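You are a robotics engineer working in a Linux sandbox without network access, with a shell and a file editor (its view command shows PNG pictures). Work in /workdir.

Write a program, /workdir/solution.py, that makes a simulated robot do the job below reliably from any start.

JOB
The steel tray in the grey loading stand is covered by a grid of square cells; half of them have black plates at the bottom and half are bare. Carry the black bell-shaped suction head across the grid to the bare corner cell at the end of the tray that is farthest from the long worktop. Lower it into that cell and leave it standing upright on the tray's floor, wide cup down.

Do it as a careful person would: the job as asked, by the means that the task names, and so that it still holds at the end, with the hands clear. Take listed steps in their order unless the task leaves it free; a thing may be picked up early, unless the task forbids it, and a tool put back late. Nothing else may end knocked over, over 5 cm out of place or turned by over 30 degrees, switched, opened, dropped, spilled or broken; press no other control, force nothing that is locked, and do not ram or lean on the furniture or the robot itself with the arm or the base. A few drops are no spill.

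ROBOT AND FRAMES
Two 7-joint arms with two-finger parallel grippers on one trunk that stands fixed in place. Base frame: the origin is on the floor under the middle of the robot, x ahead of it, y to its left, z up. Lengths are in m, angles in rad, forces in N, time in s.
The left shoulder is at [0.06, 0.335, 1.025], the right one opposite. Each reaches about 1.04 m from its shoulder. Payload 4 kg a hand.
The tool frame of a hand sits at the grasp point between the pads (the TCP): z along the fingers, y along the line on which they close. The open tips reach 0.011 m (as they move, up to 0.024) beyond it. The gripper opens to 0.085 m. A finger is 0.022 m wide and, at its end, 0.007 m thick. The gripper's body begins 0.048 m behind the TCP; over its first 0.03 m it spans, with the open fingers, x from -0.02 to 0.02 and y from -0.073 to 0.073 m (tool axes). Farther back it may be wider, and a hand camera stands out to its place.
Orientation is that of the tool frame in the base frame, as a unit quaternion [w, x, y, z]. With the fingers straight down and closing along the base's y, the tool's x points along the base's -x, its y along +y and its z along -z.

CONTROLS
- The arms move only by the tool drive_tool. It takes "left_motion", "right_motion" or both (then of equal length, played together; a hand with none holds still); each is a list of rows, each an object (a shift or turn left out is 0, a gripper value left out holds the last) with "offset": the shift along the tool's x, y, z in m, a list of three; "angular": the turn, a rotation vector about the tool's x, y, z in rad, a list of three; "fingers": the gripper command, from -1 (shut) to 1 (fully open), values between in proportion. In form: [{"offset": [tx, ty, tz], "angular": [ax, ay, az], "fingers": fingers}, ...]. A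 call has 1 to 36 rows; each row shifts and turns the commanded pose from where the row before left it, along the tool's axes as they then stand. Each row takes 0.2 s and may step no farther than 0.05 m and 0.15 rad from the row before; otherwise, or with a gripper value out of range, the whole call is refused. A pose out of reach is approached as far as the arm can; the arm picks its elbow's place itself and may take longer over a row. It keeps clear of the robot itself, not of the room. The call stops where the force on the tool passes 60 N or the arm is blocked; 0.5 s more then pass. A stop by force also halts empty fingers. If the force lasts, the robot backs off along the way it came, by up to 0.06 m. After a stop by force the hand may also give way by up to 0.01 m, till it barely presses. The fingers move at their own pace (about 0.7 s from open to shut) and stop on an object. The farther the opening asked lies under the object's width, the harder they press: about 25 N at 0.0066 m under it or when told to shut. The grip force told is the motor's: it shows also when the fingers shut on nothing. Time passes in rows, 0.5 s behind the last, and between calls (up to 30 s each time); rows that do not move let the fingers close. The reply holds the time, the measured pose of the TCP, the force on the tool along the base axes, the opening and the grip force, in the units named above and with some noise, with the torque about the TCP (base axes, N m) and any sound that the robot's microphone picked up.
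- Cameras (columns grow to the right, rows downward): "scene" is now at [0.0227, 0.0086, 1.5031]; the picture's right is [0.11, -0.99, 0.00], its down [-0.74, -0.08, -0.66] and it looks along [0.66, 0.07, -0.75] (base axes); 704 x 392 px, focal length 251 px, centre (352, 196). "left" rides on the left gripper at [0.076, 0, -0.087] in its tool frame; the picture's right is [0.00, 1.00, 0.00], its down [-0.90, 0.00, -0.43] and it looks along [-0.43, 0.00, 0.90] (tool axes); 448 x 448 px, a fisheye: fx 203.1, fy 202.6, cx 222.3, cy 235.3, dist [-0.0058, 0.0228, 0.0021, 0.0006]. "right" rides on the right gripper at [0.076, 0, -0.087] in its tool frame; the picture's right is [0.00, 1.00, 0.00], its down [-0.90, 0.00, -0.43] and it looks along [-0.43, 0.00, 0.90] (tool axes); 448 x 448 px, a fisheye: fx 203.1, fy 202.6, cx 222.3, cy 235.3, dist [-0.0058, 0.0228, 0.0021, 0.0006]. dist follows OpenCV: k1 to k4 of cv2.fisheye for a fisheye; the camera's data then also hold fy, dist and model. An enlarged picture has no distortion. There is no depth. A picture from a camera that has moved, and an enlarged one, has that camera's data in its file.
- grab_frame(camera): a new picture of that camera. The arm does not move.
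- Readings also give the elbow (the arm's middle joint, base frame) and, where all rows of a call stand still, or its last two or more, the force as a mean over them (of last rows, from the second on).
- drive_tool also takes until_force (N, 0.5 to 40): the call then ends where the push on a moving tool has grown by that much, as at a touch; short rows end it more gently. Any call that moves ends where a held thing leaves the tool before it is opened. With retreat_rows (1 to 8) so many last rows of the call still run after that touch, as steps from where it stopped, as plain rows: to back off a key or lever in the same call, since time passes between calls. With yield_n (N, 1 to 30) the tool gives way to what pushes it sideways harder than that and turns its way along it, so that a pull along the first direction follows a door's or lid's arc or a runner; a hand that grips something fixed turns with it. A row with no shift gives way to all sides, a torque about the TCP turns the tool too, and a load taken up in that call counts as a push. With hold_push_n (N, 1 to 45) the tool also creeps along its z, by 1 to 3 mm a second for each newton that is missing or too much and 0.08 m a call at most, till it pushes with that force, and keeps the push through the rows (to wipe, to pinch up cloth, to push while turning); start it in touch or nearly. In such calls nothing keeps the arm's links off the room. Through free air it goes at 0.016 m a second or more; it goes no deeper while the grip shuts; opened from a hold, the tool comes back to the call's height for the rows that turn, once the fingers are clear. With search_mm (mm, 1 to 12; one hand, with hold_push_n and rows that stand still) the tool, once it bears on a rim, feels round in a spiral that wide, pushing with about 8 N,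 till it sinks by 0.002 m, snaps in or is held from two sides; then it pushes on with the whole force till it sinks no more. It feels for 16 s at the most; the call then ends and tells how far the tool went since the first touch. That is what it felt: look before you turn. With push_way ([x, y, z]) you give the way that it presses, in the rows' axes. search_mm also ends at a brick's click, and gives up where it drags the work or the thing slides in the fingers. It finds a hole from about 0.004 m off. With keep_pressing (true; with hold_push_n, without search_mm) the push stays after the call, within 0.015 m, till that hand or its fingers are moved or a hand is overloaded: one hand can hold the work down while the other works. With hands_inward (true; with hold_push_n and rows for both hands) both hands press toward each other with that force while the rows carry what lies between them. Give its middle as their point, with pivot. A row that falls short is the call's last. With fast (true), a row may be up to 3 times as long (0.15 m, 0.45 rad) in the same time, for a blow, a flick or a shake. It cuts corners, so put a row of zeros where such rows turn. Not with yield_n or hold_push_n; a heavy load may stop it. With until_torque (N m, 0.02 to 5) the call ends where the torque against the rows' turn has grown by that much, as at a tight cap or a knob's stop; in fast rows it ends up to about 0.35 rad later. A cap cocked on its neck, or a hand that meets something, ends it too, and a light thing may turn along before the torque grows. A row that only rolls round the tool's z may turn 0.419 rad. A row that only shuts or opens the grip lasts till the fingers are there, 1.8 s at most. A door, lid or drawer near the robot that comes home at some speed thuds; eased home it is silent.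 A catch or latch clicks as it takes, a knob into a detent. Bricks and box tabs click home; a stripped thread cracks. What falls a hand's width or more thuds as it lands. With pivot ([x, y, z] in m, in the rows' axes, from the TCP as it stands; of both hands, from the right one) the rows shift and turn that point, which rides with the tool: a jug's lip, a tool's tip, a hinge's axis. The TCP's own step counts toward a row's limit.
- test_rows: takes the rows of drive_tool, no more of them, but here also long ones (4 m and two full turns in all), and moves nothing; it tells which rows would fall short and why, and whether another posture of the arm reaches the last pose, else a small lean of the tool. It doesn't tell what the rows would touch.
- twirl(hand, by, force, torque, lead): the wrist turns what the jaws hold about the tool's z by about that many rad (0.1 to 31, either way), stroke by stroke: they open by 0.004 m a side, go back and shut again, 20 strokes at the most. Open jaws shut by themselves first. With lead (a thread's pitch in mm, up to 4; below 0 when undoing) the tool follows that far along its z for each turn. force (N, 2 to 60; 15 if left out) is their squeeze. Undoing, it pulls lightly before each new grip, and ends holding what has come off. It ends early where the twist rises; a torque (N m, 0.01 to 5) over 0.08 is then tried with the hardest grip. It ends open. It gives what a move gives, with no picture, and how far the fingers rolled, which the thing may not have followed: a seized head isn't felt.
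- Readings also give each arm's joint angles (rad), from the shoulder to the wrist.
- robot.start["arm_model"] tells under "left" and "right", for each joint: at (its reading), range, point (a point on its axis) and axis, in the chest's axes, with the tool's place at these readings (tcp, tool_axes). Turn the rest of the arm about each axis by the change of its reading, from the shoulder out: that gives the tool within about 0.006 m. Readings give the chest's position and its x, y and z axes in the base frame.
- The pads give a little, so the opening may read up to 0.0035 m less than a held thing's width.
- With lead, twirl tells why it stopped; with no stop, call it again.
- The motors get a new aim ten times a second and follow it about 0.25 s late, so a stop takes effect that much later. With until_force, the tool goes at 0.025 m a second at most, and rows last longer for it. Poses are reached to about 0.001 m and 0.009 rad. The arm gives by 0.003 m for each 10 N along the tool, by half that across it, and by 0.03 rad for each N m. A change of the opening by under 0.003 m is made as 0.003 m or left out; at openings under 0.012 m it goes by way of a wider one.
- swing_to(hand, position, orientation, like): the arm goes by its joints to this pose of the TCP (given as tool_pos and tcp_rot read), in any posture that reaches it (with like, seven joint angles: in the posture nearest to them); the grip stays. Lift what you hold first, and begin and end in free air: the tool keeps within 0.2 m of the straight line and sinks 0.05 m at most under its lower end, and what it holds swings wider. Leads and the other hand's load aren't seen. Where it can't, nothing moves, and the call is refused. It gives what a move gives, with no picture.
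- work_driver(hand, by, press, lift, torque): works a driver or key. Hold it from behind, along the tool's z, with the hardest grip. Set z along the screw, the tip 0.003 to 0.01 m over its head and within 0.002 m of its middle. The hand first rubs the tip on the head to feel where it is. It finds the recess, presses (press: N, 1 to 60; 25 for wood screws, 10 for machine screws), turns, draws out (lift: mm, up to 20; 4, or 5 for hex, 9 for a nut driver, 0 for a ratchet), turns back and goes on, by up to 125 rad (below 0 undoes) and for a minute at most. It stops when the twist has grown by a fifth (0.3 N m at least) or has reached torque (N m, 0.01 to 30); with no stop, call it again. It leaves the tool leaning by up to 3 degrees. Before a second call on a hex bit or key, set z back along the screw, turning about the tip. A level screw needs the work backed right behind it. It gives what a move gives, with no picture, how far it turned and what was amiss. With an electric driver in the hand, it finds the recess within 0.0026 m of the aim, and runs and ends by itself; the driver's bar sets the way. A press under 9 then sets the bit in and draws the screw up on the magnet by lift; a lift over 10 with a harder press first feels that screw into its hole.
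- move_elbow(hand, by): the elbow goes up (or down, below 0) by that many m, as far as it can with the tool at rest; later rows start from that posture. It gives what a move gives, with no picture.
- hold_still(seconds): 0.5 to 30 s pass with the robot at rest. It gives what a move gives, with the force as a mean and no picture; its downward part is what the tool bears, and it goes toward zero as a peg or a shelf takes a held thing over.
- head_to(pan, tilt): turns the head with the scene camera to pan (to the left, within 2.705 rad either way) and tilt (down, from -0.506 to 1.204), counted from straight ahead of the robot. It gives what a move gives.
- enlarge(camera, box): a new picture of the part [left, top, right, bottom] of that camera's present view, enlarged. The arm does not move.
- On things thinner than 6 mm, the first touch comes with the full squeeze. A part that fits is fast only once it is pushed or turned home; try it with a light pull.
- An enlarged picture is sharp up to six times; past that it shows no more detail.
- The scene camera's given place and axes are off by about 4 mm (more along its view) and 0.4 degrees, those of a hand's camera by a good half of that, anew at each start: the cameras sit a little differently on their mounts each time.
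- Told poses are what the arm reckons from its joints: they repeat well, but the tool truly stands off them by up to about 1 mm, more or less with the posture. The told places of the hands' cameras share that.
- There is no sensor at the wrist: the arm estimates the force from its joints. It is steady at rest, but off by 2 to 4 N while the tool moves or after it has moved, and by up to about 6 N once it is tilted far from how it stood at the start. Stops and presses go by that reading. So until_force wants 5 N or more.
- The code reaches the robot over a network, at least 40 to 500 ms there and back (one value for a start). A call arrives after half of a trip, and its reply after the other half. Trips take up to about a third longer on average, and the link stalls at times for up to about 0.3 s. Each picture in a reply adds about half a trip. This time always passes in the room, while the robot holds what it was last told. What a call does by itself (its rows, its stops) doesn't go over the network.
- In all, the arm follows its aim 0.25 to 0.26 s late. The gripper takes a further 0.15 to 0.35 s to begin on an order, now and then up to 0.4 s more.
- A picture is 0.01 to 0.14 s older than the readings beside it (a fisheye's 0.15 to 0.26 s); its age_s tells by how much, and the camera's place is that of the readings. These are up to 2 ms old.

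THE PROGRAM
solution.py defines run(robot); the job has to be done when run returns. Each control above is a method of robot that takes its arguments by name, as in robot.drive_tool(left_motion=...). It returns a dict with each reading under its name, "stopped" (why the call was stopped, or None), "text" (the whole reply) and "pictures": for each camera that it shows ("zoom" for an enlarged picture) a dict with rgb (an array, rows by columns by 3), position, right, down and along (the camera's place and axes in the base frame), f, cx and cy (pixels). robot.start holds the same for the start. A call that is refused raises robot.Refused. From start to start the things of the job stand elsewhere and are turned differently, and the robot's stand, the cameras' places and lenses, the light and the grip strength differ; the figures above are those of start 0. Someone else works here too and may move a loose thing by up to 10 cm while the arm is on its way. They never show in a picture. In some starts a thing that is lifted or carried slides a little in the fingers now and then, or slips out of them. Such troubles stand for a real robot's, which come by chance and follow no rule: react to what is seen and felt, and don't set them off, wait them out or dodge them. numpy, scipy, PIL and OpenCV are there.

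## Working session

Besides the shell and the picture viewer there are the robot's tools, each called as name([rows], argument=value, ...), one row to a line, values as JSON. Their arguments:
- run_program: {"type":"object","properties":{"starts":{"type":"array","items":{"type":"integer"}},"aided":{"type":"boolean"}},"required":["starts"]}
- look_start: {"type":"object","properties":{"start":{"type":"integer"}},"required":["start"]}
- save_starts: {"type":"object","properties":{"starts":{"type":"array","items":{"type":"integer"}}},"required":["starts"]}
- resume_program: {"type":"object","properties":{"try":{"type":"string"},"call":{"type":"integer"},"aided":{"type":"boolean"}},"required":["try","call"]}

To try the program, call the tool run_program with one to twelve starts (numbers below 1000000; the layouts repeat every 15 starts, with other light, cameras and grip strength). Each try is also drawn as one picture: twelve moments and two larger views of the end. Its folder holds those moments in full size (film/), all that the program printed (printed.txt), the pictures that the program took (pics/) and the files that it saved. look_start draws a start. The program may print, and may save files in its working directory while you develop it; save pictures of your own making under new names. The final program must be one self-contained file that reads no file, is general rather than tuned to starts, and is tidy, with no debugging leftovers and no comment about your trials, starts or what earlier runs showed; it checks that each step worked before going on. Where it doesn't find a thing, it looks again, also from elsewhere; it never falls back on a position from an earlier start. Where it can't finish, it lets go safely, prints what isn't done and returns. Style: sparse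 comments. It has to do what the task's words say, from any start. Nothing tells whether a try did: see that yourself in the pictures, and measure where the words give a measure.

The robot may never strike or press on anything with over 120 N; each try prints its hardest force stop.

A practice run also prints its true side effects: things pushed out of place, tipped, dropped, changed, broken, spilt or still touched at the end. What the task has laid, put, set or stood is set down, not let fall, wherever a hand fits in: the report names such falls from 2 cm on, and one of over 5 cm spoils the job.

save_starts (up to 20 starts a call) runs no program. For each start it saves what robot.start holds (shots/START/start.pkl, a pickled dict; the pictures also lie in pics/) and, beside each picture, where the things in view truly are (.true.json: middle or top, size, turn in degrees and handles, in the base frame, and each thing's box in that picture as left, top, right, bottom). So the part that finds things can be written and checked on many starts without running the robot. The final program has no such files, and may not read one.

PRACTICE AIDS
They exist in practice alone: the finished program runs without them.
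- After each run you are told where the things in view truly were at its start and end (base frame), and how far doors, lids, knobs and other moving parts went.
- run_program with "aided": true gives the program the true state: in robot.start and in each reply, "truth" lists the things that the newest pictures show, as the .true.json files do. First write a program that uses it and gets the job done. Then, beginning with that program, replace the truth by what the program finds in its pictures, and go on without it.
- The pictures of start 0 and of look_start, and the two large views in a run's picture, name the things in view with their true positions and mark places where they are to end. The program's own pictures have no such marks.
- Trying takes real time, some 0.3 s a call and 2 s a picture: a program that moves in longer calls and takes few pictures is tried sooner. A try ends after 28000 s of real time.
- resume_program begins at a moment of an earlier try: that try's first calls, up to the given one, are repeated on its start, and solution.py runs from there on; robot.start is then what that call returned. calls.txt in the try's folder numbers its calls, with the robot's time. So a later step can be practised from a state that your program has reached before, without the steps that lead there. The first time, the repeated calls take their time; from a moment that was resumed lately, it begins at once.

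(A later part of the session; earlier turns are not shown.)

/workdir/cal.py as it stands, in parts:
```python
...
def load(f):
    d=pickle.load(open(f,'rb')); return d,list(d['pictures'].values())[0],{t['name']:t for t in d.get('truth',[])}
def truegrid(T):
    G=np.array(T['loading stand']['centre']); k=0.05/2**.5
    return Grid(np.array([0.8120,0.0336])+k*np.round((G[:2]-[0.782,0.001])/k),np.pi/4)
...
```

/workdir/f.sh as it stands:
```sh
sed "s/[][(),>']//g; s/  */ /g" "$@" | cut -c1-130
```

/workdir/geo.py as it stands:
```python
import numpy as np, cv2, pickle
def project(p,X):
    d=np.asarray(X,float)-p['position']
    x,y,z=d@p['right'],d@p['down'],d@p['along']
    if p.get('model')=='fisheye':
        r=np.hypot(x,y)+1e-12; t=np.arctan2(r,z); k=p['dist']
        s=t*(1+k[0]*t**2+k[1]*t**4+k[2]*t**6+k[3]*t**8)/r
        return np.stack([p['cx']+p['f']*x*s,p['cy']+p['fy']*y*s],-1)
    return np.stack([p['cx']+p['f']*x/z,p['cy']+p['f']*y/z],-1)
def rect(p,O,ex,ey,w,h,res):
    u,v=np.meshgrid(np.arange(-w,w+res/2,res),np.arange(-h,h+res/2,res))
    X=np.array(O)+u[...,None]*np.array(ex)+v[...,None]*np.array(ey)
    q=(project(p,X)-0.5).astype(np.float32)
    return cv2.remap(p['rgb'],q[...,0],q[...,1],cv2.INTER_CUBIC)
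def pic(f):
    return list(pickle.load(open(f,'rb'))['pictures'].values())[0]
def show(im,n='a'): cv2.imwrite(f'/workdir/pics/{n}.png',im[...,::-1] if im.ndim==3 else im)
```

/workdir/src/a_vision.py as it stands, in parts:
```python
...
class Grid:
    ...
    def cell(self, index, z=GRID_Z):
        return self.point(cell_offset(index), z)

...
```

```bash
cd /workdir && cat src/c_job.py
```

```text
def grasp_pose(head, bearing, tilt, depth, hover=0):
    """Pads across the flange, from the very fingertips (depth 0) to the whole pad (1), or hovering over it."""
    rotation = turn_between(UP, head.axis) @ lean(bearing, tilt)
    shallow = np.array([-0.007 * np.sin(tilt), 0, 0.015])
    deep = min(0.012, 0.008 / np.sin(tilt)) * np.array([np.sin(tilt), 0, -np.cos(tilt)])
    flange = shallow + depth * (deep - shallow)
    away = hover * (0.03 + 0.025 * depth + 0.02 * np.hypot(*head.axis[:2])) * unit(UP - rotation[2, 1] * rotation[:, 1])
    return Pose(head.centre + FLANGE_MID * head.axis - rotation @ flange + away, rotation)


def foot_of(head):
    return head.centre - HALF_HEIGHT * head.axis


def foot_height(head):
    return head.centre[2] - HALF_HEIGHT * abs(head.axis[2]) - RADIUS * np.hypot(*head.axis[:2])


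def is_standing(head):
    return tilt_of(head.axis) < 1


class Job:
    def __init__(self, robot):
        self.robot, self.readings = robot, dict(robot.start)
        self.arms = [Arm(robot, self.readings, name) for name in HANDS]
        self.grid = self.goal = None
        self.head = None
        self.held = self.mark = None

    # Looking

    def view(self, picture):
        return View(picture, [part for arm in self.arms for part in arm.parts()])

    def frame(self, camera):
        return self.view(self.robot.grab_frame(camera=camera)["pictures"][camera])

    def close_up(self, camera, point, radius, wide=None):
        wide = wide or self.frame(camera)
        corners = wide.project(point + radius * directions(30))
        size = wide.grey.shape[::-1]
        low = np.clip(corners.min(0), 0, np.subtract(size, 40))
        box = np.r_[low, np.clip(corners.max(0), low + 40, size)].astype(int)
        return self.view(self.robot.enlarge(camera=camera, box=box.tolist())["pictures"]["zoom"])

    def working_view(self, arm):
        """A picture from the working hand; the grid is taken to lie where this camera sees it."""
        view = self.frame(arm.name)
        error = grid_error(view, self.grid)
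        if error is not None:
            self.grid = Grid(self.grid.centre + error[:3], self.grid.yaw + error[5])
            view.shift(-error[2] * UP, np.zeros(3), self.grid.centre)
        return view

    def side_view(self, camera, point, radius):
        view = self.close_up(camera, point, radius)
        return [view] if register(view, self.grid) else []

    def scene_view(self, point, reach):
        """A close-up from the scene camera that takes in enough of the grid to be lined up on it."""
        anchor = self.grid.cell(self.grid.crossing(point))
        return self.side_view("scene", (point + anchor) / 2, np.linalg.norm(point - anchor) / 2 + reach + 0.04)

    def survey(self):
        for arm in self.arms:
            arm.rest()
        for pan, tilt in GAZES:
            self.readings.update(self.robot.head_to(pan=pan, tilt=tilt))
            wide = self.frame("scene")
            middle = wide.position + wide.axes[2] * (GRID_Z - wide.position[2]) / wide.axes[2, 2] + 0.1 * heading(pan)
            view = self.close_up("scene", middle, 0.37, wide)
            grid, score = find_grid(view, middle)
            goal = goal_index(wide, grid)
            if score > 0.55 and goal is not None:
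                self.grid, self.goal = grid, goal
                register(view, grid)
                return find_standing([view], grid, grid.centre, STAND_REACH)
        raise GiveUp("the cell grid or its bare corner was not found")

    def judge(self, views, around, reach):
        """The head's pose in these views, or None."""
        if not views:
            return None
        standing = find_standing(views, self.grid, around, reach)
        loose = fit_head(views, standing, 0.005, 0.3)
        if standing.score > FOUND and tilt_of(loose.axis) < 6 and abs(loose.centre - standing.centre)[2] < 0.006:
            return standing._replace(axis=UP)
        if len(views) < 3:
            return None
        heights = GRID_Z + np.arange(-0.01, 0.055, 0.012)
        head = find_any_pose(views, around * [1, 1, 0] + lattice(span(reach, 0.01), span(reach, 0.01), heights))
        head = max(head, loose, key=lambda candidate: candidate.score)
        return head if head.score > FOUND else None

    def find_head(self, arm=None):
        """Look where the head was last, then with both hands, then over the whole stand."""
        near = self.head.centre
        head = arm and self.judge([self.working_view(arm)] + self.scene_view(near, 0.04), near, 0.04)
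        if not head:
            for watcher in self.arms:
                self.watch(watcher, near, 0.24, 0.2)
            views = [view for name in HANDS for view in self.side_view(name, near, 0.2)]
            head = self.judge(views + self.scene_view(near, 0.15), near, 0.15)
        for pan, tilt in GAZES[:3]:
            if not head:
                for watcher in self.arms:
                    watcher.rest()
                self.readings.update(self.robot.head_to(pan=pan, tilt=tilt))
                views = [view for name in ("scene", *HANDS) for view in self.side_view(name, self.grid.centre, 0.4)]
                head = self.judge(views, self.grid.centre, STAND_REACH)
        if not head:
            raise GiveUp("the suction head was not found")
        self.head = head

    def watch(self, arm, point, *stand_off):
        pose = arm.watching_pose(point, *stand_off)
        if np.linalg.norm(arm.aim.position - pose.position) > 0.02:
            try:
                arm.rest() if arm.posture(pose) is None else arm.swing(pose)
            except Mishap as mishap:
                print(f"The {arm.name} hand looks from where it is: {mishap}")

    def other(self, arm):
        return self.arms[1 - self.arms.index(arm)]

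    # Planning

    def staging(self):
        return self.grid.crossing(self.grid.cell(self.goal))

    def is_home(self):
        off_centre = abs(self.grid.index(self.head.centre) - self.goal).max()
        return is_standing(self.head) and off_centre < 0.2 and abs(foot_height(self.head) - FLOOR_Z) < 0.003

    def is_staged(self):
        off_centre = abs(self.grid.index(self.head.centre) - self.goal).max()
        return is_standing(self.head) and off_centre < 0.8 and abs(foot_height(self.head) - GRID_Z) < 0.003

    def safe_spot(self, point):
        """The nearest place where the head can be stood: the stand's rim or a crossing of bars."""
        along, across = self.grid.offset(point)
        if abs(across) > WELL[1] / 2:
            return self.grid.point([min(max(along, -0.2), 0.2), np.sign(across) * RIM_MIDDLE], STAND_Z)
        return self.grid.cell(self.grid.crossing(point))

    def route(self, start):
        """Ground points on the way to the crossing beside the goal, along the rim and the bars."""
        spot, end = self.safe_spot(start), self.staging()
        points = [spot]
        if spot[2] > GRID_Z:
            (along, across), last = self.grid.offset(spot), cell_offset(end)[0]
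            stops = np.linspace(along, last, 2 + int(abs(last - along) / 0.09))[1:]
            points = [self.grid.point([stop, across], STAND_Z) for stop in stops]
            points.append(self.grid.point([last, np.sign(across) * FRAME[1] / 2], STAND_Z - 0.005))
            points.append(self.safe_spot(points[-1]))
        index = self.grid.crossing(points[-1])
        for way in (0, 1):
            while index[way] != end[way]:
                index[way] += np.sign(end[way] - index[way])
                points.append(self.grid.cell(index))
        return points

    def clearance(self, pose):
        points = np.vstack(gripper_parts(2 * RADIUS) + gripper_parts(OPEN)) @ pose.rotation.T + pose.position
        return (points[:, 2] - self.grid.ground(points)).min()

    def plan(self, destination, depths):
        """The most upright grasp from which a hand can stand the head at the destination."""
        head, plans = self.head, []
        for arm, tilt, depth in product(self.arms, np.radians(np.arange(12, 72, 5)), depths):
            ending = Head(destination + HALF_HEIGHT * UP, UP, 1), arm.bearing(destination), tilt, depth
            if arm.posture(grasp_pose(*ending, hover=1)) is None or self.clearance(grasp_pose(*ending)) < 0.001:
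                continue
            for twist in np.radians(np.arange(-180, 180, 15)):
                bearing = arm.bearing(head.centre) + twist
                pose = grasp_pose(head, bearing, tilt, depth)
                if abs(pose.rotation[2, 1]) > 0.5 or self.clearance(pose) < 0.001:
                    continue
                joints = arm.posture(grasp_pose(head, bearing, tilt, depth, hover=1))
                if joints is not None:
                    straight_wrist = max(0, 0.35 - abs(joints[5]))
                    cost = (tilt - depth + 0.25 * abs(joints[6]) + 2 * straight_wrist + abs(pose.rotation[2, 1])
                            + 0.1 * abs(twist))
                    plans.append((cost, Grasp(arm, bearing, tilt, depth)))
        if not plans:
            raise GiveUp("no hand can take the suction head as it lies")
        return min(plans, key=lambda plan: plan[0])[1]

    # Handling

    def track(self, arm):
        """Find the head again with the hand's own camera; gives how far it is from where it was."""
        view, before = self.working_view(arm), self.head
        spots = before.centre + lattice(span(0.12, 0.003), span(0.12, 0.003), [0])
        head = fit_head([view], rank_heads([view], spots, [before.axis], 0.0025)[0])
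        if head.score < FOUND:
            raise Mishap("the head is not where it was")
        self.head = head
        return np.linalg.norm(head.centre - before.centre)

    def approach(self, grasp):
        """Bring the open fingers round the flange, following the head if it is moved."""
        arm = grasp.arm

        def at(hover):
            return grasp_pose(self.head, *grasp[1:], hover)

        turned = abs(arm.aim.rotation - at(1).rotation).max() > 0.4
        if turned or np.linalg.norm(arm.aim.position - at(1).position) > 0.06:
            arm.swing(at(1))
        for _ in range(8):
            if self.track(arm) < 0.003 and np.linalg.norm(arm.aim.position - at(1).position) < 0.005:
                if not arm.move(*at(0), step=0.01, until_force=8) and self.track(arm) < 0.004:
                    return at(0)
                arm.go(arm.aim.position + at(1).position - at(0).position)
            if arm.posture(at(0.5)) is None:
                raise Mishap("the head is out of this hand's reach")
            arm.go(*at(1))
        raise Mishap("the fingers did not get round the head")

    def vent(self, arm):
        """Break the cup's suction with the button on top of the head."""
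        self.let_go(arm)
        self.track(arm)
        arm.grip(0)
        touch = self.head.centre + BUTTON_TOP * UP - arm.aim.rotation @ [-0.009, 0, fingertip(0)]
        arm.go(touch + 0.015 * UP)
        arm.go(touch + 0.001 * UP, step=0.005)
        arm.feel(-0.006, step=0.002)
        arm.go(touch + 0.02 * UP, step=0.005)
        arm.grip(OPEN)

    def pick(self, grasp):
        arm = grasp.arm
        for _ in range(4):
            pose = self.approach(grasp)
            may_stick = is_standing(self.head) and abs(foot_height(self.head) - GRID_Z) > 0.003
            arm.go(pose.position - may_stick * np.clip(self.clearance(pose) - 0.001, 0, 0.004) * UP)
            arm.grip(2 * RADIUS + 0.005)
            if may_stick and not self.close_rising(arm, 0.002 + 0.0012 * grasp.depth):
                self.vent(arm)
                continue
            arm.grip(0)
            self.check_grip(arm)
            view = self.working_view(arm)
            guess = self.head._replace(centre=self.head.centre + may_stick * 0.007 * UP)
            tip = 1e-6 if is_standing(guess) else 0.1
            return self.hold(arm, fit_head([view], guess, 0.004 if may_stick or tip > 0.01 else 1e-6, tip), view)
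        raise Mishap("the cup keeps sticking")

    def close_rising(self, arm, step):
        """Closing fingers grow longer and would press the cup tight, so close lightly on the way up."""
        stopped = arm.move(arm.aim.position + 4 * step * UP, step=step, width=2 * RADIUS - 0.0016)
        return not stopped and (arm.aim.position - arm.pose.position)[2] < 0.0025

    def check_grip(self, arm):
        if not arm.is_holding:
            raise Mishap("the head is not in the fingers")

    def hold(self, arm, head, view):
        """Note how the head sits in the hand, and where the hand's camera sees its top."""
        position, rotation = arm.pose
        self.head, self.held = head, Head((head.centre - position) @ rotation, head.axis @ rotation, head.score)
        self.mark = self.sight(view)

    def sight(self, view):
        head = fit_head([view], self.head, 0.004, 0.1)
        ends = (head.centre + np.outer([HALF_HEIGHT, -HALF_HEIGHT], head.axis) - view.position) @ view.axes.T
        return ends if head.score > FOUND else np.full((2, 3), np.nan)

    def follow(self, arm):
        position, rotation = arm.pose
        self.head = Head(position + rotation @ self.held.centre, rotation @ self.held.axis, self.held.score)

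    def bring(self, arm, foot, rotation=None, **options):
        """Move so that the middle of the cup's rim comes to foot."""
        rotation = arm.aim.rotation if rotation is None else rotation
        stopped = arm.move(foot - rotation @ foot_of(self.held), rotation, **options)
        self.follow(arm)
        self.check_grip(arm)
        if stopped and "held thing" not in stopped:
            raise Mishap(stopped)

    def has_slid(self, arm):
        """Check the head in the fingers, and measure it anew if it has moved there."""
        self.check_grip(arm)
        self.follow(arm)
        view = self.working_view(arm)
        if (abs(self.sight(view) - self.mark) < SLIDE).all():
            return False
        print(f"The head slid in the {arm.name} hand.")
        rotation = arm.aim.rotation
        centres = self.head.centre + lattice(span(0.03, 0.003), [0], span(0.036, 0.003)) @ rotation.T
        axes = turn(span(1.2, 0.1)[:, None] * rotation[:, 1]) @ self.head.axis
        head = best_fit([view], rank_heads([view], centres, axes, 0.0025))
        if head.score > FOUND:
            self.hold(arm, head, view)
        return True

    def is_slipping_out(self):
        return (self.held.centre + FLANGE_MID * self.held.axis)[2] > 0.004

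    def lift(self, arm, gap):
        """Raise the head till it hangs so far above the ground."""
        rise = self.grid.ground(self.head.centre) + gap - foot_height(self.head)
        if rise > 0.002:
            self.bring(arm, foot_of(self.head) + rise * UP, step=0.005, until_force=12)

    def level(self, arm):
        """Turn the hand till the head hangs upright."""
        tilt = np.radians(tilt_of(self.head.axis))
        if tilt < 0.06:
            return
        upright = turn_between(self.head.axis, UP) @ arm.aim.rotation
        self.lift(arm, 0.004 + 0.015 * (tilt > 0.7))
        for share in np.linspace(0, 1, 5):
            rotation = arm.steered(upright, self.head.centre, share)
            pose = Pose(self.head.centre - rotation @ self.held.centre, rotation)
            if arm.posture(pose, arm.read("joint angles")) is not None and self.clearance(pose) > 0.01:
                return self.bring(arm, self.head.centre - HALF_HEIGHT * UP, rotation)

    def stand(self, arm, spot):
        for _ in range(3):
            aside = np.linalg.norm((foot_of(self.head) - spot)[:2])
            self.lift(arm, np.clip(aside / 4, 0.005, CARRY_GAP))
            self.level(arm)
            if aside > 0.008:
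                self.bring(arm, spot * [1, 1, 0] + max(foot_of(self.head)[2], spot[2] + 0.005) * UP)
            self.bring(arm, spot + (0.005 + foot_of(self.head)[2] - foot_height(self.head)) * UP)
            if not self.has_slid(arm):
                break
        if not arm.feel(-0.015):
            raise Mishap("the head met nothing to stand on")
        arm.go(arm.aim.position + 0.002 * UP)

    def let_go(self, arm):
        if arm.width < 2 * RADIUS + 0.006:
            arm.grip(2 * RADIUS + 0.008)
        arm.grip(OPEN)
        if arm.aim.position[2] < TRAVEL_Z - 0.06:
            arm.move(arm.aim.position + 0.055 * UP)

    def carry(self, arm):
        """Carry the head towards the goal; a poor grip is renewed at the first safe spot."""
        if is_standing(self.head) and foot_height(self.head) < GRID_Z - 0.003:
            middle = self.grid.cell(np.round(self.grid.index(self.head.centre)), foot_height(self.head))
            self.bring(arm, middle, step=0.003, until_force=12)
        route = self.route(self.head.centre)
        for done, point in enumerate(route):
            self.lift(arm, CARRY_GAP)
            if self.has_slid(arm):
                self.lift(arm, CARRY_GAP)
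            if self.is_slipping_out():
                break
            self.level(arm)
            self.bring(arm, point + CARRY_GAP * UP, arm.steered(arm.aim.rotation, route[-1], 1 / (len(route) - done)))
        else:
            self.has_slid(arm)
        self.stand(arm, self.safe_spot(self.head.centre))

    def line_up(self, arm):
        """Measure the held cup against the cell edges with the other hand's camera."""
        self.follow(arm)
        views = self.side_view(self.other(arm).name, self.grid.cell(self.staging(), GRID_Z + 0.01), 0.085)
        head = views and fit_head(views, self.head)
        if head and head.score > FOUND:
            position, rotation = arm.pose
            self.head, self.held = head, self.held._replace(centre=(head.centre - position) @ rotation)

    def enter_cell(self, arm):
        """Feel the cup into the cell's mouth; gives whether it went in."""
        for nudge in NUDGES:
            self.line_up(arm)
            self.lift(arm, 0.004)
            self.level(arm)
            self.bring(arm, self.grid.cell(self.goal) + nudge @ self.grid.axes + 0.003 * UP, step=0.015)
            above = arm.aim.position
            if not arm.feel(-0.009):
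                return True
            arm.go(above)
            if self.has_slid(arm) and foot_height(self.head) < GRID_Z - 0.01 and tilt_of(self.head.axis) < 12:
                return True
        return False

    def insert(self, arm):
        if not self.enter_cell(arm):
            return self.stand(arm, self.grid.cell(self.staging()))
        self.has_slid(arm)
        arm.move(arm.aim.position + (FLOOR_Z + 0.003 - foot_height(self.head)) * UP, step=0.005, until_force=6)
        self.follow(arm)
        self.check_grip(arm)
        if arm.feel(-0.008, step=0.002):
            arm.go(arm.aim.position + 0.0015 * UP)

    def advance(self):
        """One pick and one setting down; gives the arm that did it."""
        staged = self.is_staged()
        if staged:
            grasp = self.plan(self.grid.cell(self.goal, FLOOR_Z), [0])
            self.watch(self.other(grasp.arm), self.grid.cell(self.goal))
        else:
            free = is_standing(self.head) and foot_height(self.head) > GRID_Z - 0.003
            destination = self.grid.cell(self.staging()) if free else self.safe_spot(self.head.centre)
            grasp = self.plan(destination, [1] if free else [0, 0.3, 0.6, 1])
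            self.other(grasp.arm).rest()
        arm = grasp.arm
        try:
            self.pick(grasp)
            self.insert(arm) if staged else self.carry(arm)
        except Mishap as mishap:
            print(f"Looking again: {mishap}")
            if arm.is_holding and arm.read("contact_force")[2] < 5:
                arm.move(arm.aim.position - 0.08 * UP, step=0.003, until_force=5)
        self.let_go(arm)
        return arm

    def work(self):
        self.head = self.survey()
        if self.head.score < FOUND:
            self.find_head()
        for _ in range(20):
            if self.is_home():
                return
            self.find_head(self.advance())
        raise GiveUp("too many tries went wrong")


def run(robot):
    job = Job(robot)
    try:
        job.work()
        print("The suction head stands in the bare corner cell.")
    except (GiveUp, Mishap, robot.Refused) as reason:
        print(f"Not done, the suction head does not stand in the corner cell: {reason}")
        for arm in job.arms:
            job.let_go(arm)
```

```bash
cd /workdir && sh f.sh runs/013_start7/log.txt | head -80; wc -l runs/013_start7/full.txt
```

```text
#5 t10 survey idx 4.5 5.2 z0.890 tilt 0 s0.80 | err -7.9 4.1 0. T 0
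#5 t10 plan left -6 27 1 idx 4.5 5.2 z0.890 tilt 0 s0.80 | err -7.9 4.1 0. T 0
#19 t30 pick idx 3.2 5.5 z0.891 tilt 0 s0.83 | err 1.5 -0.3 0.7 T 0
Looking again: stopped in row 3 left hand: the force on the tool changed by as much as was asked; the commanded pose now lies on t
#27 t37 find_head idx 3.2 5.5 z0.890 tilt 0 s0.92 | err 2.3 0.2 0. T 0
#27 t37 plan right 44 22 1 idx 3.2 5.5 z0.890 tilt 0 s0.92 | err 2.3 0.2 0. T 0
#39 t61 pick idx 3.2 5.5 z0.890 tilt 0 s0.90 | err 1. -1.3 -0.2 T 1
Looking again: the arm fell short
#47 t70 find_head idx 3.2 5.5 z0.890 tilt 0 s0.92 | err 0.7 -0.4 -0. T 0
#47 t70 plan right 44 22 1 idx 3.2 5.5 z0.890 tilt 0 s0.92 | err 0.7 -0.4 -0. T 0
#57 t80 pick idx 3.2 5.5 z0.890 tilt 0 s0.90 | err 1.1 -1.2 0.1 T 1
Looking again: the arm fell short
#65 t88 find_head idx 3.2 5.5 z0.890 tilt 0 s0.90 | err -0.4 0.4 0. T 0
#65 t88 plan right 44 22 1 idx 3.2 5.5 z0.890 tilt 0 s0.90 | err -0.4 0.4 0. T 0
#75 t99 pick idx 3.2 5.5 z0.890 tilt 0 s0.90 | err 0.2 -0.9 -0.1 T 1
Looking again: the arm fell short
#83 t108 find_head idx 3.2 5.5 z0.890 tilt 0 s0.93 | err 0.7 -1.2 0. T 0
#83 t108 plan right 44 22 1 idx 3.2 5.5 z0.890 tilt 0 s0.93 | err 0.7 -1.2 0. T 0
#103 t134 vent idx 3.2 5.5 z0.890 tilt 0 s0.90 | err -0.2 -1.4 -0. T 0
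#113 t143 pick idx 3.2 5.5 z0.898 tilt 0 s0.87 | err 0.5 -1.3 -0.6 T 1
#140 t166 find_head idx 0.6 0.5 z0.870 tilt 0 s0.95 | err -0.3 -1.9 -0. T 0
#140 t166 plan right 16 12 0 idx 0.6 0.5 z0.870 tilt 0 s0.95 | err -0.3 -1.9 -0. T 0
#149 t180 pick idx 0.6 0.5 z0.870 tilt 0 s0.92 | err -0.5 -1.5 -0. T 0
#151 t180 line_up idx 0.6 0.5 z0.870 tilt 0 s0.92 | err 0. -1.5 -0. T 0
#159 t186 line_up idx 0. 0. z0.870 tilt 0 s0.92 | err -1.5 -2.6 -0.1 T 1
#167 t191 line_up idx 0. 0. z0.870 tilt 0 s0.92 | err -1.5 -2.1 -0.1 T 1
#175 t196 line_up idx 0. -0. z0.870 tilt 0 s0.92 | err -1.5 -2.7 -0.3 T 1
#183 t200 line_up idx 0. -0. z0.870 tilt 0 s0.92 | err -1.7 -2.6 -0.3 T 1
#191 t205 line_up idx 0.1 0. z0.870 tilt 0 s0.92 | err -1.3 -2.6 0.5 T 2
#199 t210 line_up idx 0. -0. z0.869 tilt 0 s0.92 | err -1.1 -2.3 0.4 T 2
#207 t215 line_up idx 0.1 -0. z0.870 tilt 0 s0.92 | err -1.2 -1.6 0.7 T 2
#215 t221 line_up idx -0. -0. z0.870 tilt 0 s0.92 | err -2.1 -1.7 -0.3 T 2
#223 t226 line_up idx 0. 0. z0.870 tilt 0 s0.92 | err -0.6 -2. -0.5 T 2
#237 t238 insert idx 0.5 0.5 z0.872 tilt 0 s0.92 | err -1.5 -2.2 2.1 T 1
#243 t243 find_head idx 0.6 0.5 z0.870 tilt 0 s0.94 | err -0.7 -1. 0. T 0
#243 t243 plan right 16 12 0 idx 0.6 0.5 z0.870 tilt 0 s0.94 | err -0.7 -1. 0. T 0
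#252 t252 pick idx 0.5 0.5 z0.870 tilt 0 s0.92 | err -1. -1.7 -0. T 0
#254 t252 line_up idx 0.5 0.5 z0.870 tilt 0 s0.92 | err -1.1 -2. -0. T 0
The head slid in the right hand.
#259 t257 has_slid True idx 0.1 0. z0.867 tilt 3 s0.92 | err -1.5 -1.3 -1.8 T 3
#261 t257 line_up idx 0.1 -0. z0.867 tilt 3 s0.92 | err 0.2 -3.2 -1.8 T 3
#270 t264 line_up idx 0. -0. z0.870 tilt 3 s0.92 | err -0.2 -3.8 -2. T 3
#279 t270 line_up idx 0. -0. z0.871 tilt 3 s0.92 | err 0.3 -2.3 -1.3 T 3
#288 t276 line_up idx 0. -0. z0.870 tilt 3 s0.92 | err 0.4 -3.3 -1.8 T 3
#297 t281 line_up idx 0. -0. z0.870 tilt 3 s0.92 | err -0.2 -4. -3. T 3
#306 t287 line_up idx 0. -0. z0.870 tilt 3 s0.92 | err 0.3 -3.1 -2.9 T 3
#315 t292 line_up idx 0. -0. z0.870 tilt 3 s0.92 | err 0.3 -3. -2.8 T 3
#324 t298 line_up idx -0. -0. z0.870 tilt 3 s0.92 | err 0. -3.4 -2.8 T 3
#333 t303 line_up idx 0. 0. z0.871 tilt 3 s0.92 | err -0.7 -3.5 -2.4 T 3
#349 t317 insert idx 0.5 0.5 z0.875 tilt 3 s0.92 | err -1.2 -3.6 4. T 3
#355 t321 find_head idx 0.6 0.5 z0.870 tilt 0 s0.94 | err -0. -0.6 0. T 0
#355 t321 plan right 16 12 0 idx 0.6 0.5 z0.870 tilt 0 s0.94 | err -0. -0.6 0. T 0
#364 t330 pick idx 0.6 0.5 z0.870 tilt 0 s0.92 | err -0.9 -2. -0. T 0
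#366 t330 line_up idx 0.6 0.5 z0.870 tilt 0 s0.92 | err -0.6 -1.6 -0. T 0
#374 t335 line_up idx 0. -0. z0.870 tilt 0 s0.92 | err -1.2 -2.3 -0. T 0
#382 t340 line_up idx 0. -0. z0.872 tilt 0 s0.92 | err -1.6 -3.1 -0.3 T 0
The head slid in the right hand.
#387 t345 has_slid True idx 0. -0. z0.867 tilt 3 s0.92 | err -1.1 -2.1 -1.2 T 4
#389 t345 line_up idx 0. -0. z0.867 tilt 3 s0.92 | err -0.6 -4.1 -1.2 T 4
#397 t351 line_up idx 0. 0. z0.871 tilt 3 s0.92 | err -0.5 -3.5 -1.2 T 4
#405 t356 line_up idx 0. 0. z0.871 tilt 3 s0.92 | err -0. -3.4 -2.3 T 3
#414 t361 line_up idx 0. -0. z0.871 tilt 3 s0.92 | err -0.9 -3.2 -2.3 T 3
#423 t367 line_up idx 0. 0. z0.871 tilt 3 s0.92 | err -0.3 -3.4 -0.9 T 2
#434 t377 insert idx -0. -0. z0.830 tilt 3 s0.92 | err -1.3 -3.3 3.9 T 2
#440 t381 find_head idx 0. 0. z0.825 tilt 0 s0.91 | err -0.8 -1.1 0. T 0
The suction head stands in the bare corner cell.
656 runs/013_start7/full.txt
```

```bash
cd /workdir && sed "s/[][(),>']//g; s/  */ /g" runs/013_start7/full.txt | cut -c1-170 | sed -n 1,75p; cat cal.py
```

```text
 #1 swing l 0 t 4.8 0.4604 0.4704 1.1698 F -0.1 -1.2 -1.7 w 0.0852 T 0.694 0.261 0.89 0 
 #2 swing r 0 t 8.7 0.4597 -0.4708 1.17 F 1.0 0.7 1.1 w 0.0852 T 0.694 0.261 0.89 0 
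 #4 grab_frame scene
 #5 enlarge scene
#5 t10 survey idx 4.5 5.2 z0.890 tilt 0 s0.80 | err -7.9 4.1 0. T 0
#5 t10 plan left -6 27 1 idx 4.5 5.2 z0.890 tilt 0 s0.80 | err -7.9 4.1 0. T 0
 #6 swing l 0 t 17.6 0.6235 0.2721 1.0197 F 0.5 -0.2 -1.5 w 0.0852 T 0.694 0.261 0.89 0 
 #7 drive l 5 t 19.3 0.6864 0.2654 0.9572 F 0.4 -1.1 -2.5 w 0.0852 T 0.642 0.227 0.89 0 
 #8 grab_frame left
#8 t19 track idx 3.5 5.5 z0.890 tilt 0 s0.92 | err 13.4 9.2 0. T 0
 #9 drive l 3 t 20.8 0.6417 0.2277 0.9575 F 2.2 -0.1 -1.0 w 0.0852 T 0.625 0.216 0.89 0 
 #10 grab_frame left
#10 t21 track idx 3.2 5.5 z0.890 tilt 0 s0.86 | err 1.4 -0.6 0. T 0
 #11 drive l 1 t 21.9 0.6264 0.2162 0.9575 F 0.7 -1.3 -2.1 w 0.0852 T 0.625 0.216 0.89 0 
 #12 grab_frame left
#12 t22 track idx 3.2 5.5 z0.890 tilt 0 s0.87 | err 1.3 -1. 0. T 0
 #13 drive l 6 t 25.0 0.6261 0.2143 0.9018 F 1.2 -0.6 0.3 w 0.0852 T 0.625 0.216 0.89 0 
 #14 grab_frame left
#14 t25 track idx 3.2 5.5 z0.890 tilt 0 s0.86 | err 1.2 -0.3 0. T 0
 #15 drive l 1 t 26.2 0.6265 0.2155 0.8976 F 2.0 -1.1 0.0 w 0.0852 T 0.625 0.216 0.89 0 
 #16 drive l 1 t 27.6 0.6264 0.2154 0.8976 F 2.1 -1.1 0.0 w 0.0624 T 0.625 0.216 0.89 0 
 #17 drive l 4 t 29.0 0.6263 0.2154 0.9095 F 0.5 -1.2 -6.5 w 0.0559 T 0.625 0.216 0.89 0 
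 #18 drive l 1 t 30.2 0.6265 0.2155 0.9099 F -0.3 -1.2 -2.5 w 0.0559 T 0.625 0.216 0.89 0 
 #19 grab_frame left
#19 t30 sight idx 3.2 5.5 z0.891 tilt 0 s0.83 | err 1.5 -0.3 0.7 T 0
#19 t30 pick idx 3.2 5.5 z0.891 tilt 0 s0.83 | err 1.5 -0.3 0.7 T 0
 #20 drive l 5 t 31.8 0.6262 0.2156 0.9099 F 0.3 -1.3 -1.5 w 0.0559 T 0.625 0.216 0.89 0 stopped in row 3 left hand: the force on the tool changed by as much as was asked
Looking again: stopped in row 3 left hand: the force on the tool changed by as much as was asked; the commanded pose now lies on the rows line as far along as the tool go
 #21 drive l 27 t 33.0 0.6264 0.2156 0.9099 F 0.1 -1.4 -1.5 w 0.0559 T 0.625 0.216 0.89 0 stopped in row 3 left hand: the force on the tool changed by as much as was aske
 #22 drive l 1 t 34.2 0.6265 0.2156 0.91 F 0.3 -1.5 -1.9 w 0.0653 T 0.625 0.216 0.89 0 
 #23 drive l 1 t 35.7 0.6264 0.2156 0.9099 F 0.4 -1.3 -1.7 w 0.0852 T 0.625 0.216 0.89 0 
 #24 drive l 3 t 36.9 0.6259 0.2159 0.9657 F 0.2 -0.1 -2.1 w 0.0852 T 0.625 0.216 0.89 0 
 #25 grab_frame left
 #26 grab_frame scene
 #27 enlarge scene
#27 t37 find_head idx 3.2 5.5 z0.890 tilt 0 s0.92 | err 2.3 0.2 0. T 0
#27 t37 plan right 44 22 1 idx 3.2 5.5 z0.890 tilt 0 s0.92 | err 2.3 0.2 0. T 0
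 #28 drive l 5 t 39.7 0.567 0.2276 1.0196 F -0.1 -0.9 -1.0 w 0.0852 T 0.625 0.216 0.89 0 
 #29 swing l 0 t 45.2 0.4601 0.4704 1.1702 F 0.6 -0.9 -1.3 w 0.0852 T 0.625 0.216 0.89 0 
 #30 swing r 0 t 50.9 0.5816 0.1725 1.0202 F 0.5 -1.1 2.8 w 0.0852 T 0.625 0.216 0.89 0 
 #31 drive r 5 t 52.5 0.6267 0.2163 0.9566 F 0.1 -2.1 3.9 w 0.0852 T 0.625 0.216 0.89 0 
 #32 grab_frame right
#32 t52 track idx 3.2 5.5 z0.890 tilt 0 s0.91 | err 0.6 -1.1 0. T 0
 #33 drive r 6 t 55.7 0.6259 0.215 0.9018 F 1.5 0.1 2.6 w 0.0852 T 0.625 0.216 0.89 0 
 #34 grab_frame right
#34 t56 track idx 3.2 5.5 z0.890 tilt 0 s0.91 | err 0.5 -1.6 0. T 0
 #35 drive r 1 t 56.8 0.626 0.214 0.8976 F 0.9 0.3 1.7 w 0.0852 T 0.625 0.216 0.89 0 
 #36 drive r 1 t 58.1 0.6258 0.2141 0.8977 F 0.9 0.2 1.8 w 0.0619 T 0.625 0.216 0.89 0 
 #37 drive r 4 t 59.5 0.6256 0.2151 0.9094 F 0.0 0.1 -8.1 w 0.0559 T 0.625 0.216 0.89 1 
 #38 drive r 1 t 61.0 0.6254 0.2148 0.9101 F 0.7 2.4 -2.8 w 0.0559 T 0.625 0.215 0.89 1 
 #39 grab_frame right
#39 t61 sight 2.4 1.9 6.7 0.3 -2. 6.6 idx 3.2 5.5 z0.890 tilt 0 s0.90 | err 1. -1.3 -0.2 T 1
#39 t61 pick idx 3.2 5.5 z0.890 tilt 0 s0.90 | err 1. -1.3 -0.2 T 1
 #40 drive r 5 t 62.9 0.6251 0.2144 0.9104 F 4.6 3.7 -9.0 w 0.0559 T 0.625 0.215 0.89 1 
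Looking again: the arm fell short
 #41 drive r 27 t 65.4 0.6257 0.2152 0.9103 F -0.6 -1.4 -2.4 w 0.0559 T 0.626 0.216 0.89 1 stopped in row 10 right hand: the force on the tool changed by as much as was a
 #42 drive r 1 t 66.6 0.627 0.2154 0.911 F 2.5 -1.1 1.1 w 0.0648 T 0.625 0.216 0.89 0 
 #43 drive r 1 t 68.3 0.6261 0.2152 0.9101 F 2.0 -1.4 1.2 w 0.0848 T 0.625 0.216 0.89 0 
 #44 drive r 3 t 69.5 0.6258 0.2155 0.9652 F 0.7 0.3 2.0 w 0.0848 T 0.625 0.216 0.89 0 
 #45 grab_frame right
 #46 grab_frame scene
 #47 enlarge scene
#47 t70 find_head idx 3.2 5.5 z0.890 tilt 0 s0.92 | err 0.7 -0.4 -0. T 0
#47 t70 plan right 44 22 1 idx 3.2 5.5 z0.890 tilt 0 s0.92 | err 0.7 -0.4 -0. T 0
 #48 grab_frame right
#48 t70 track idx 3.2 5.5 z0.890 tilt 0 s0.92 | err 0.6 -1.4 -0. T 0
 #49 drive r 1 t 71.8 0.6263 0.2148 0.9578 F 2.2 -0.2 1.2 w 0.0848 T 0.625 0.216 0.89 0 
 #50 grab_frame right
#50 t72 track idx 3.2 5.5 z0.890 tilt 0 s0.91 | err 0.3 -1.4 -0. T 0
 #51 drive r 6 t 75.0 0.6257 0.2146 0.9015 F 1.8 -1.4 2.7 w 0.0848 T 0.625 0.216 0.89 0 
 #52 grab_frame right
#52 t75 track idx 3.2 5.5 z0.890 tilt 0 s0.91 | err 0.4 -1.6 -0. T 0
 #53 drive r 1 t 76.1 0.6259 0.2147 0.898 F 1.1 0.4 2.9 w 0.0848 T 0.625 0.216 0.89 0 
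 #54 drive r 1 t 77.3 0.6258 0.2147 0.8978 F 1.0 0.4 2.9 w 0.0619 T 0.625 0.216 0.89 0 
 #55 drive r 4 t 78.8 0.6255 0.2151 0.909 F -0.5 1.7 -5.2 w 0.0559 T 0.625 0.215 0.89 1 
import sys; sys.path.insert(0,'src')
import prog as A, pickle, glob
from prog import *
from geo import show
np.set_printoptions(precision=2,suppress=True,linewidth=200)
def load(f):
    d=pickle.load(open(f,'rb')); return d,list(d['pictures'].values())[0],{t['name']:t for t in d.get('truth',[])}
def truegrid(T):
    G=np.array(T['loading stand']['centre']); k=0.05/2**.5
    return Grid(np.array([0.8120,0.0336])+k*np.round((G[:2]-[0.782,0.001])/k),np.pi/4)
def mat(q): return Rotation.from_quat(np.roll(q,-1)).as_matrix()
def mkview(d,p):
    return View(p,[np.array(d[h+'_tool_pos'])+b@mat(d[h+'_tcp_rot']).T for h in HANDS for b in gripper_parts(d[h+'_gripper_width'],0.002)])
def draw(v,head,size=448,crop=0.07):
    im=np.asarray(v.lens['rgb'],np.uint8).copy(); im=(255*(im/255.)**0.7).astype(np.uint8); im[v.clear==0,2]=160
    c=v.project(head.centre); r=np.linalg.norm(v.project(head.centre+crop*v.axes[0])-c); k=size/2/r
    M=np.array([[k,0,size/2-k*(c[0]-.5)],[0,k,size/2-k*(c[1]-.5)]]); im=cv2.warpAffine(im,M,(size,size),flags=cv2.INTER_CUBIC)
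    pts,n=outline(v.position-head.centre,head.axis)
    for q in (v.project(pts+head.centre)-c)*k+size/2: cv2.circle(im,(int(round(q[0])),int(round(q[1]))),1,(255,0,0),-1)
    return im
def sheet(ims,n=4):
    ims=ims+[ims[0]*0]*(-len(ims)%n); show(np.vstack([np.hstack(ims[i:i+n]) for i in range(0,len(ims),n)]))
```

```bash
cd /workdir && sed "s/[][(),>']//g; s/  */ /g" runs/013_start7/full.txt | cut -c1-150 | awk '/^ ?#141 /,/^ ?#192 /' | grep -v -e grab_frame -e enlarge; sed -n 40,41p runs/013_start7/calls.txt | cut -c1-600
```

```text
 #141 swing l 0 t 172.4 0.5553 -0.0536 1.0199 F 0.8 -0.8 -1.2 w 0.0852 T 0.73 -0.136 0.87 0 
 #142 drive l 2 t 173.4 0.57 -0.0653 0.9996 F 0.5 -0.9 0.1 w 0.0852 T 0.73 -0.136 0.87 0 
#143 t173 track idx 0.6 0.5 z0.870 tilt 0 s0.93 | err -0.3 -1.8 -0. T 0
 #144 drive r 3 t 175.5 0.7301 -0.1377 0.9057 F -0.1 0.9 2.3 w 0.0852 T 0.73 -0.136 0.87 0 
#145 t176 track idx 0.6 0.5 z0.870 tilt 0 s0.93 | err -1.1 -1.7 -0. T 0
 #146 drive r 1 t 176.7 0.729 -0.1377 0.906 F 0.5 0.3 2.4 w 0.0852 T 0.73 -0.136 0.87 0 
 #147 drive r 1 t 177.9 0.729 -0.1377 0.9061 F 0.4 0.3 2.4 w 0.0624 T 0.73 -0.136 0.87 0 
 #148 drive r 1 t 179.8 0.7289 -0.1373 0.9064 F 0.3 0.1 4.5 w 0.0564 T 0.73 -0.137 0.87 0 
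#149 t180 sight -0.4 -5. 24.9 0.8 -15.4 23.4 idx 0.6 0.5 z0.870 tilt 0 s0.92 | err -0.5 -1.5 -0. T 0
#149 t180 pick idx 0.6 0.5 z0.870 tilt 0 s0.92 | err -0.5 -1.5 -0. T 0
#151 t180 line_up idx 0.6 0.5 z0.870 tilt 0 s0.92 | err 0. -1.5 -0. T 0
 #152 drive r 1 t 181.4 0.7306 -0.1358 0.9066 F -0.2 -1.9 0.3 w 0.0564 T 0.732 -0.135 0.87 0 
#152 t181 level idx 0.6 0.5 z0.870 tilt 0 s0.92 | err -0.3 -2. 0.2 T 0
 #153 drive r 4 t 183.6 0.7288 -0.1875 0.9065 F 0.0 0.9 4.0 w 0.0564 T 0.73 -0.187 0.87 0 
 #154 drive r 1 t 184.4 0.7288 -0.1875 0.9064 F -1.5 0.3 7.7 w 0.0564 T 0.73 -0.187 0.87 0 
 #155 drive r 1 t 185.2 0.7287 -0.1876 0.9063 F -2.9 -0.2 11.1 w 0.0564 T 0.73 -0.187 0.87 0 
 #156 drive r 1 t 186.1 0.7286 -0.1873 0.9063 F 2.0 0.8 3.8 w 0.0564 T 0.73 -0.186 0.87 1 
#157 t186 sight 0. -0. -0.1 0.1 -0.2 -0.1 idx 0. -0. z0.870 tilt 0 s0.92 | err -0. -2.5 -0.1 T 1
#157 t186 has_slid False idx 0. -0. z0.870 tilt 0 s0.92 | err -0. -2.5 -0.1 T 1
#159 t186 line_up idx 0. 0. z0.870 tilt 0 s0.92 | err -1.5 -2.6 -0.1 T 1
 #160 drive r 1 t 187.5 0.7304 -0.1859 0.9065 F 1.4 -1.1 3.4 w 0.0564 T 0.732 -0.185 0.87 0 
#160 t188 level idx 0. -0. z0.870 tilt 0 s0.92 | err -1.9 -2.2 0.1 T 0
 #161 drive r 1 t 188.3 0.73 -0.186 0.9063 F 3.1 0.1 3.1 w 0.0564 T 0.732 -0.185 0.87 1 
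 #162 drive r 1 t 189.1 0.7298 -0.1859 0.9063 F 2.7 0.1 5.2 w 0.0564 T 0.732 -0.185 0.87 1 
 #163 drive r 1 t 189.9 0.7297 -0.186 0.9062 F 1.0 -0.5 8.7 w 0.0564 T 0.732 -0.185 0.87 1 
 #164 drive r 1 t 190.8 0.7295 -0.1858 0.9063 F 2.7 0.6 2.7 w 0.0564 T 0.731 -0.185 0.87 1 
#165 t191 sight -0. 0.1 0. 0.2 -0.8 -0.2 idx 0. 0. z0.870 tilt 0 s0.92 | err -2.7 -2.2 -0.1 T 1
#165 t191 has_slid False idx 0. 0. z0.870 tilt 0 s0.92 | err -2.7 -2.2 -0.1 T 1
#167 t191 line_up idx 0. 0. z0.870 tilt 0 s0.92 | err -1.5 -2.1 -0.1 T 1
 #168 drive r 1 t 192.2 0.7306 -0.1849 0.9064 F 0.3 -2.0 2.6 w 0.0564 T 0.732 -0.184 0.87 1 
#168 t192 level idx 0.1 0. z0.870 tilt 0 s0.92 | err -1.8 -2.4 0. T 1
 #169 drive r 1 t 193.1 0.7303 -0.1854 0.9061 F 1.6 1.5 2.2 w 0.0564 T 0.732 -0.185 0.87 1 
 #170 drive r 1 t 193.9 0.7305 -0.1856 0.906 F 0.4 1.3 5.6 w 0.0564 T 0.732 -0.185 0.869 1 
 #171 drive r 1 t 194.7 0.7305 -0.1858 0.9059 F -0.8 0.7 9.1 w 0.0564 T 0.732 -0.185 0.869 1 
 #172 drive r 1 t 195.5 0.7306 -0.186 0.9061 F 2.1 1.7 2.5 w 0.0564 T 0.732 -0.185 0.87 1 
#173 t196 sight -0. 0.1 -0.1 0.3 -1.2 -0.4 idx 0.1 -0. z0.870 tilt 0 s0.92 | err -1.5 -2.2 -0.3 T 1
#173 t196 has_slid False idx 0.1 -0. z0.870 tilt 0 s0.92 | err -1.5 -2.2 -0.3 T 1
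#175 t196 line_up idx 0. -0. z0.870 tilt 0 s0.92 | err -1.5 -2.7 -0.3 T 1
 #176 drive r 1 t 197.0 0.7309 -0.186 0.9064 F -1.3 -0.8 2.3 w 0.0564 T 0.732 -0.185 0.87 1 
#176 t197 level idx 0. -0. z0.870 tilt 0 s0.92 | err -1.5 -2.9 0. T 1
 #177 drive r 1 t 197.8 0.7301 -0.1861 0.9061 F 1.8 0.2 1.6 w 0.0564 T 0.732 -0.185 0.87 1 
 #178 drive r 1 t 198.6 0.7299 -0.1863 0.906 F 0.1 -1.0 6.0 w 0.0564 T 0.732 -0.185 0.87 1 
 #179 drive r 1 t 199.4 0.7299 -0.1864 0.9059 F -1.0 -1.4 9.3 w 0.0564 T 0.732 -0.186 0.869 1 
 #180 drive r 1 t 200.2 0.73 -0.1862 0.9061 F 1.8 -0.3 2.3 w 0.0564 T 0.732 -0.185 0.87 1 
#181 t200 sight -0. 0.1 -0. 0.4 -1.3 -0.4 idx 0. -0. z0.870 tilt 0 s0.92 | err -2.1 -3.1 -0.3 T 1
#181 t200 has_slid False idx 0. -0. z0.870 tilt 0 s0.92 | err -2.1 -3.1 -0.3 T 1
#183 t200 line_up idx 0. -0. z0.870 tilt 0 s0.92 | err -1.7 -2.6 -0.3 T 1
 #184 drive r 1 t 201.7 0.7306 -0.1858 0.9063 F -0.3 -2.7 3.0 w 0.0564 T 0.732 -0.185 0.87 1 
#184 t202 level idx 0.1 -0. z0.870 tilt 1 s0.92 | err -1.4 -2.3 -0.1 T 1
 #185 drive r 1 t 202.5 0.7287 -0.1858 0.9059 F 2.4 -2.5 3.5 w 0.0564 T 0.731 -0.185 0.869 2 
 #186 drive r 1 t 203.3 0.7283 -0.1856 0.9058 F 0.1 -2.7 6.7 w 0.0564 T 0.731 -0.185 0.869 2 
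 #187 drive r 1 t 204.3 0.7283 -0.1857 0.9056 F -1.3 -3.1 10.3 w 0.0564 T 0.731 -0.185 0.869 2 
 #188 drive r 1 t 205.1 0.7285 -0.1853 0.9059 F 0.9 -2.4 2.9 w 0.0564 T 0.731 -0.184 0.869 2 
#189 t205 sight -0. 0.1 0.1 -0. -1.8 -0.4 idx 0. 0. z0.870 tilt 0 s0.92 | err -2.2 -2.8 0.5 T 2
#189 t205 has_slid False idx 0. 0. z0.870 tilt 0 s0.92 | err -2.2 -2.8 0.5 T 2
#191 t205 line_up idx 0.1 0. z0.870 tilt 0 s0.92 | err -1.3 -2.6 0.5 T 2
 #192 drive r 1 t 206.5 0.7289 -0.185 0.9061 F -2.0 -3.3 3.9 w 0.0564 T 0.731 -0.184 0.87 2 
40 62.9 s drive_tool
41 65.4 s drive_tool
```

```bash
cd /workdir && cat > t.py <<'E'
from cal import *
d,p,T=load('runs/013_start7/p151.pkl')
print(T['suction head']); print(T['loading stand'])
g=truegrid(T); print(g.centre*1e3, g.cell([0,0])*1e3)
print(d['text'][:1500])
E
python t.py; tail -3 runs/013_start7/full.txt; cat runs/013_start7/printed.txt | tail -20
```

```text
{'name': 'suction head', 'centre': [0.73, -0.137, 0.87], 'size': [0.057, 0.057, 0.06], 'yaw': -65.0, 'tilt': 0, 'foot_top_z': [0.84, 0.9]}
{'name': 'loading stand', 'centre': [0.746, -0.034, 0.43], 'size': [0.63, 0.763, 0.86], 'yaw': 135.0, 'tilt': 0, 'foot_top_z': [0.0, 0.86]}
[776.64  -1.76 840.  ] [ 728.91 -187.37  840.  ]
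3.91 times; it has an f, cx and cy of its own
  #440 enlarge scene
#440 t381 find_head  idx [0. 0.] z0.825 tilt 0 s0.91 | err [-0.8 -1.1  0. ] T 0
The suction head stands in the bare corner cell.
```

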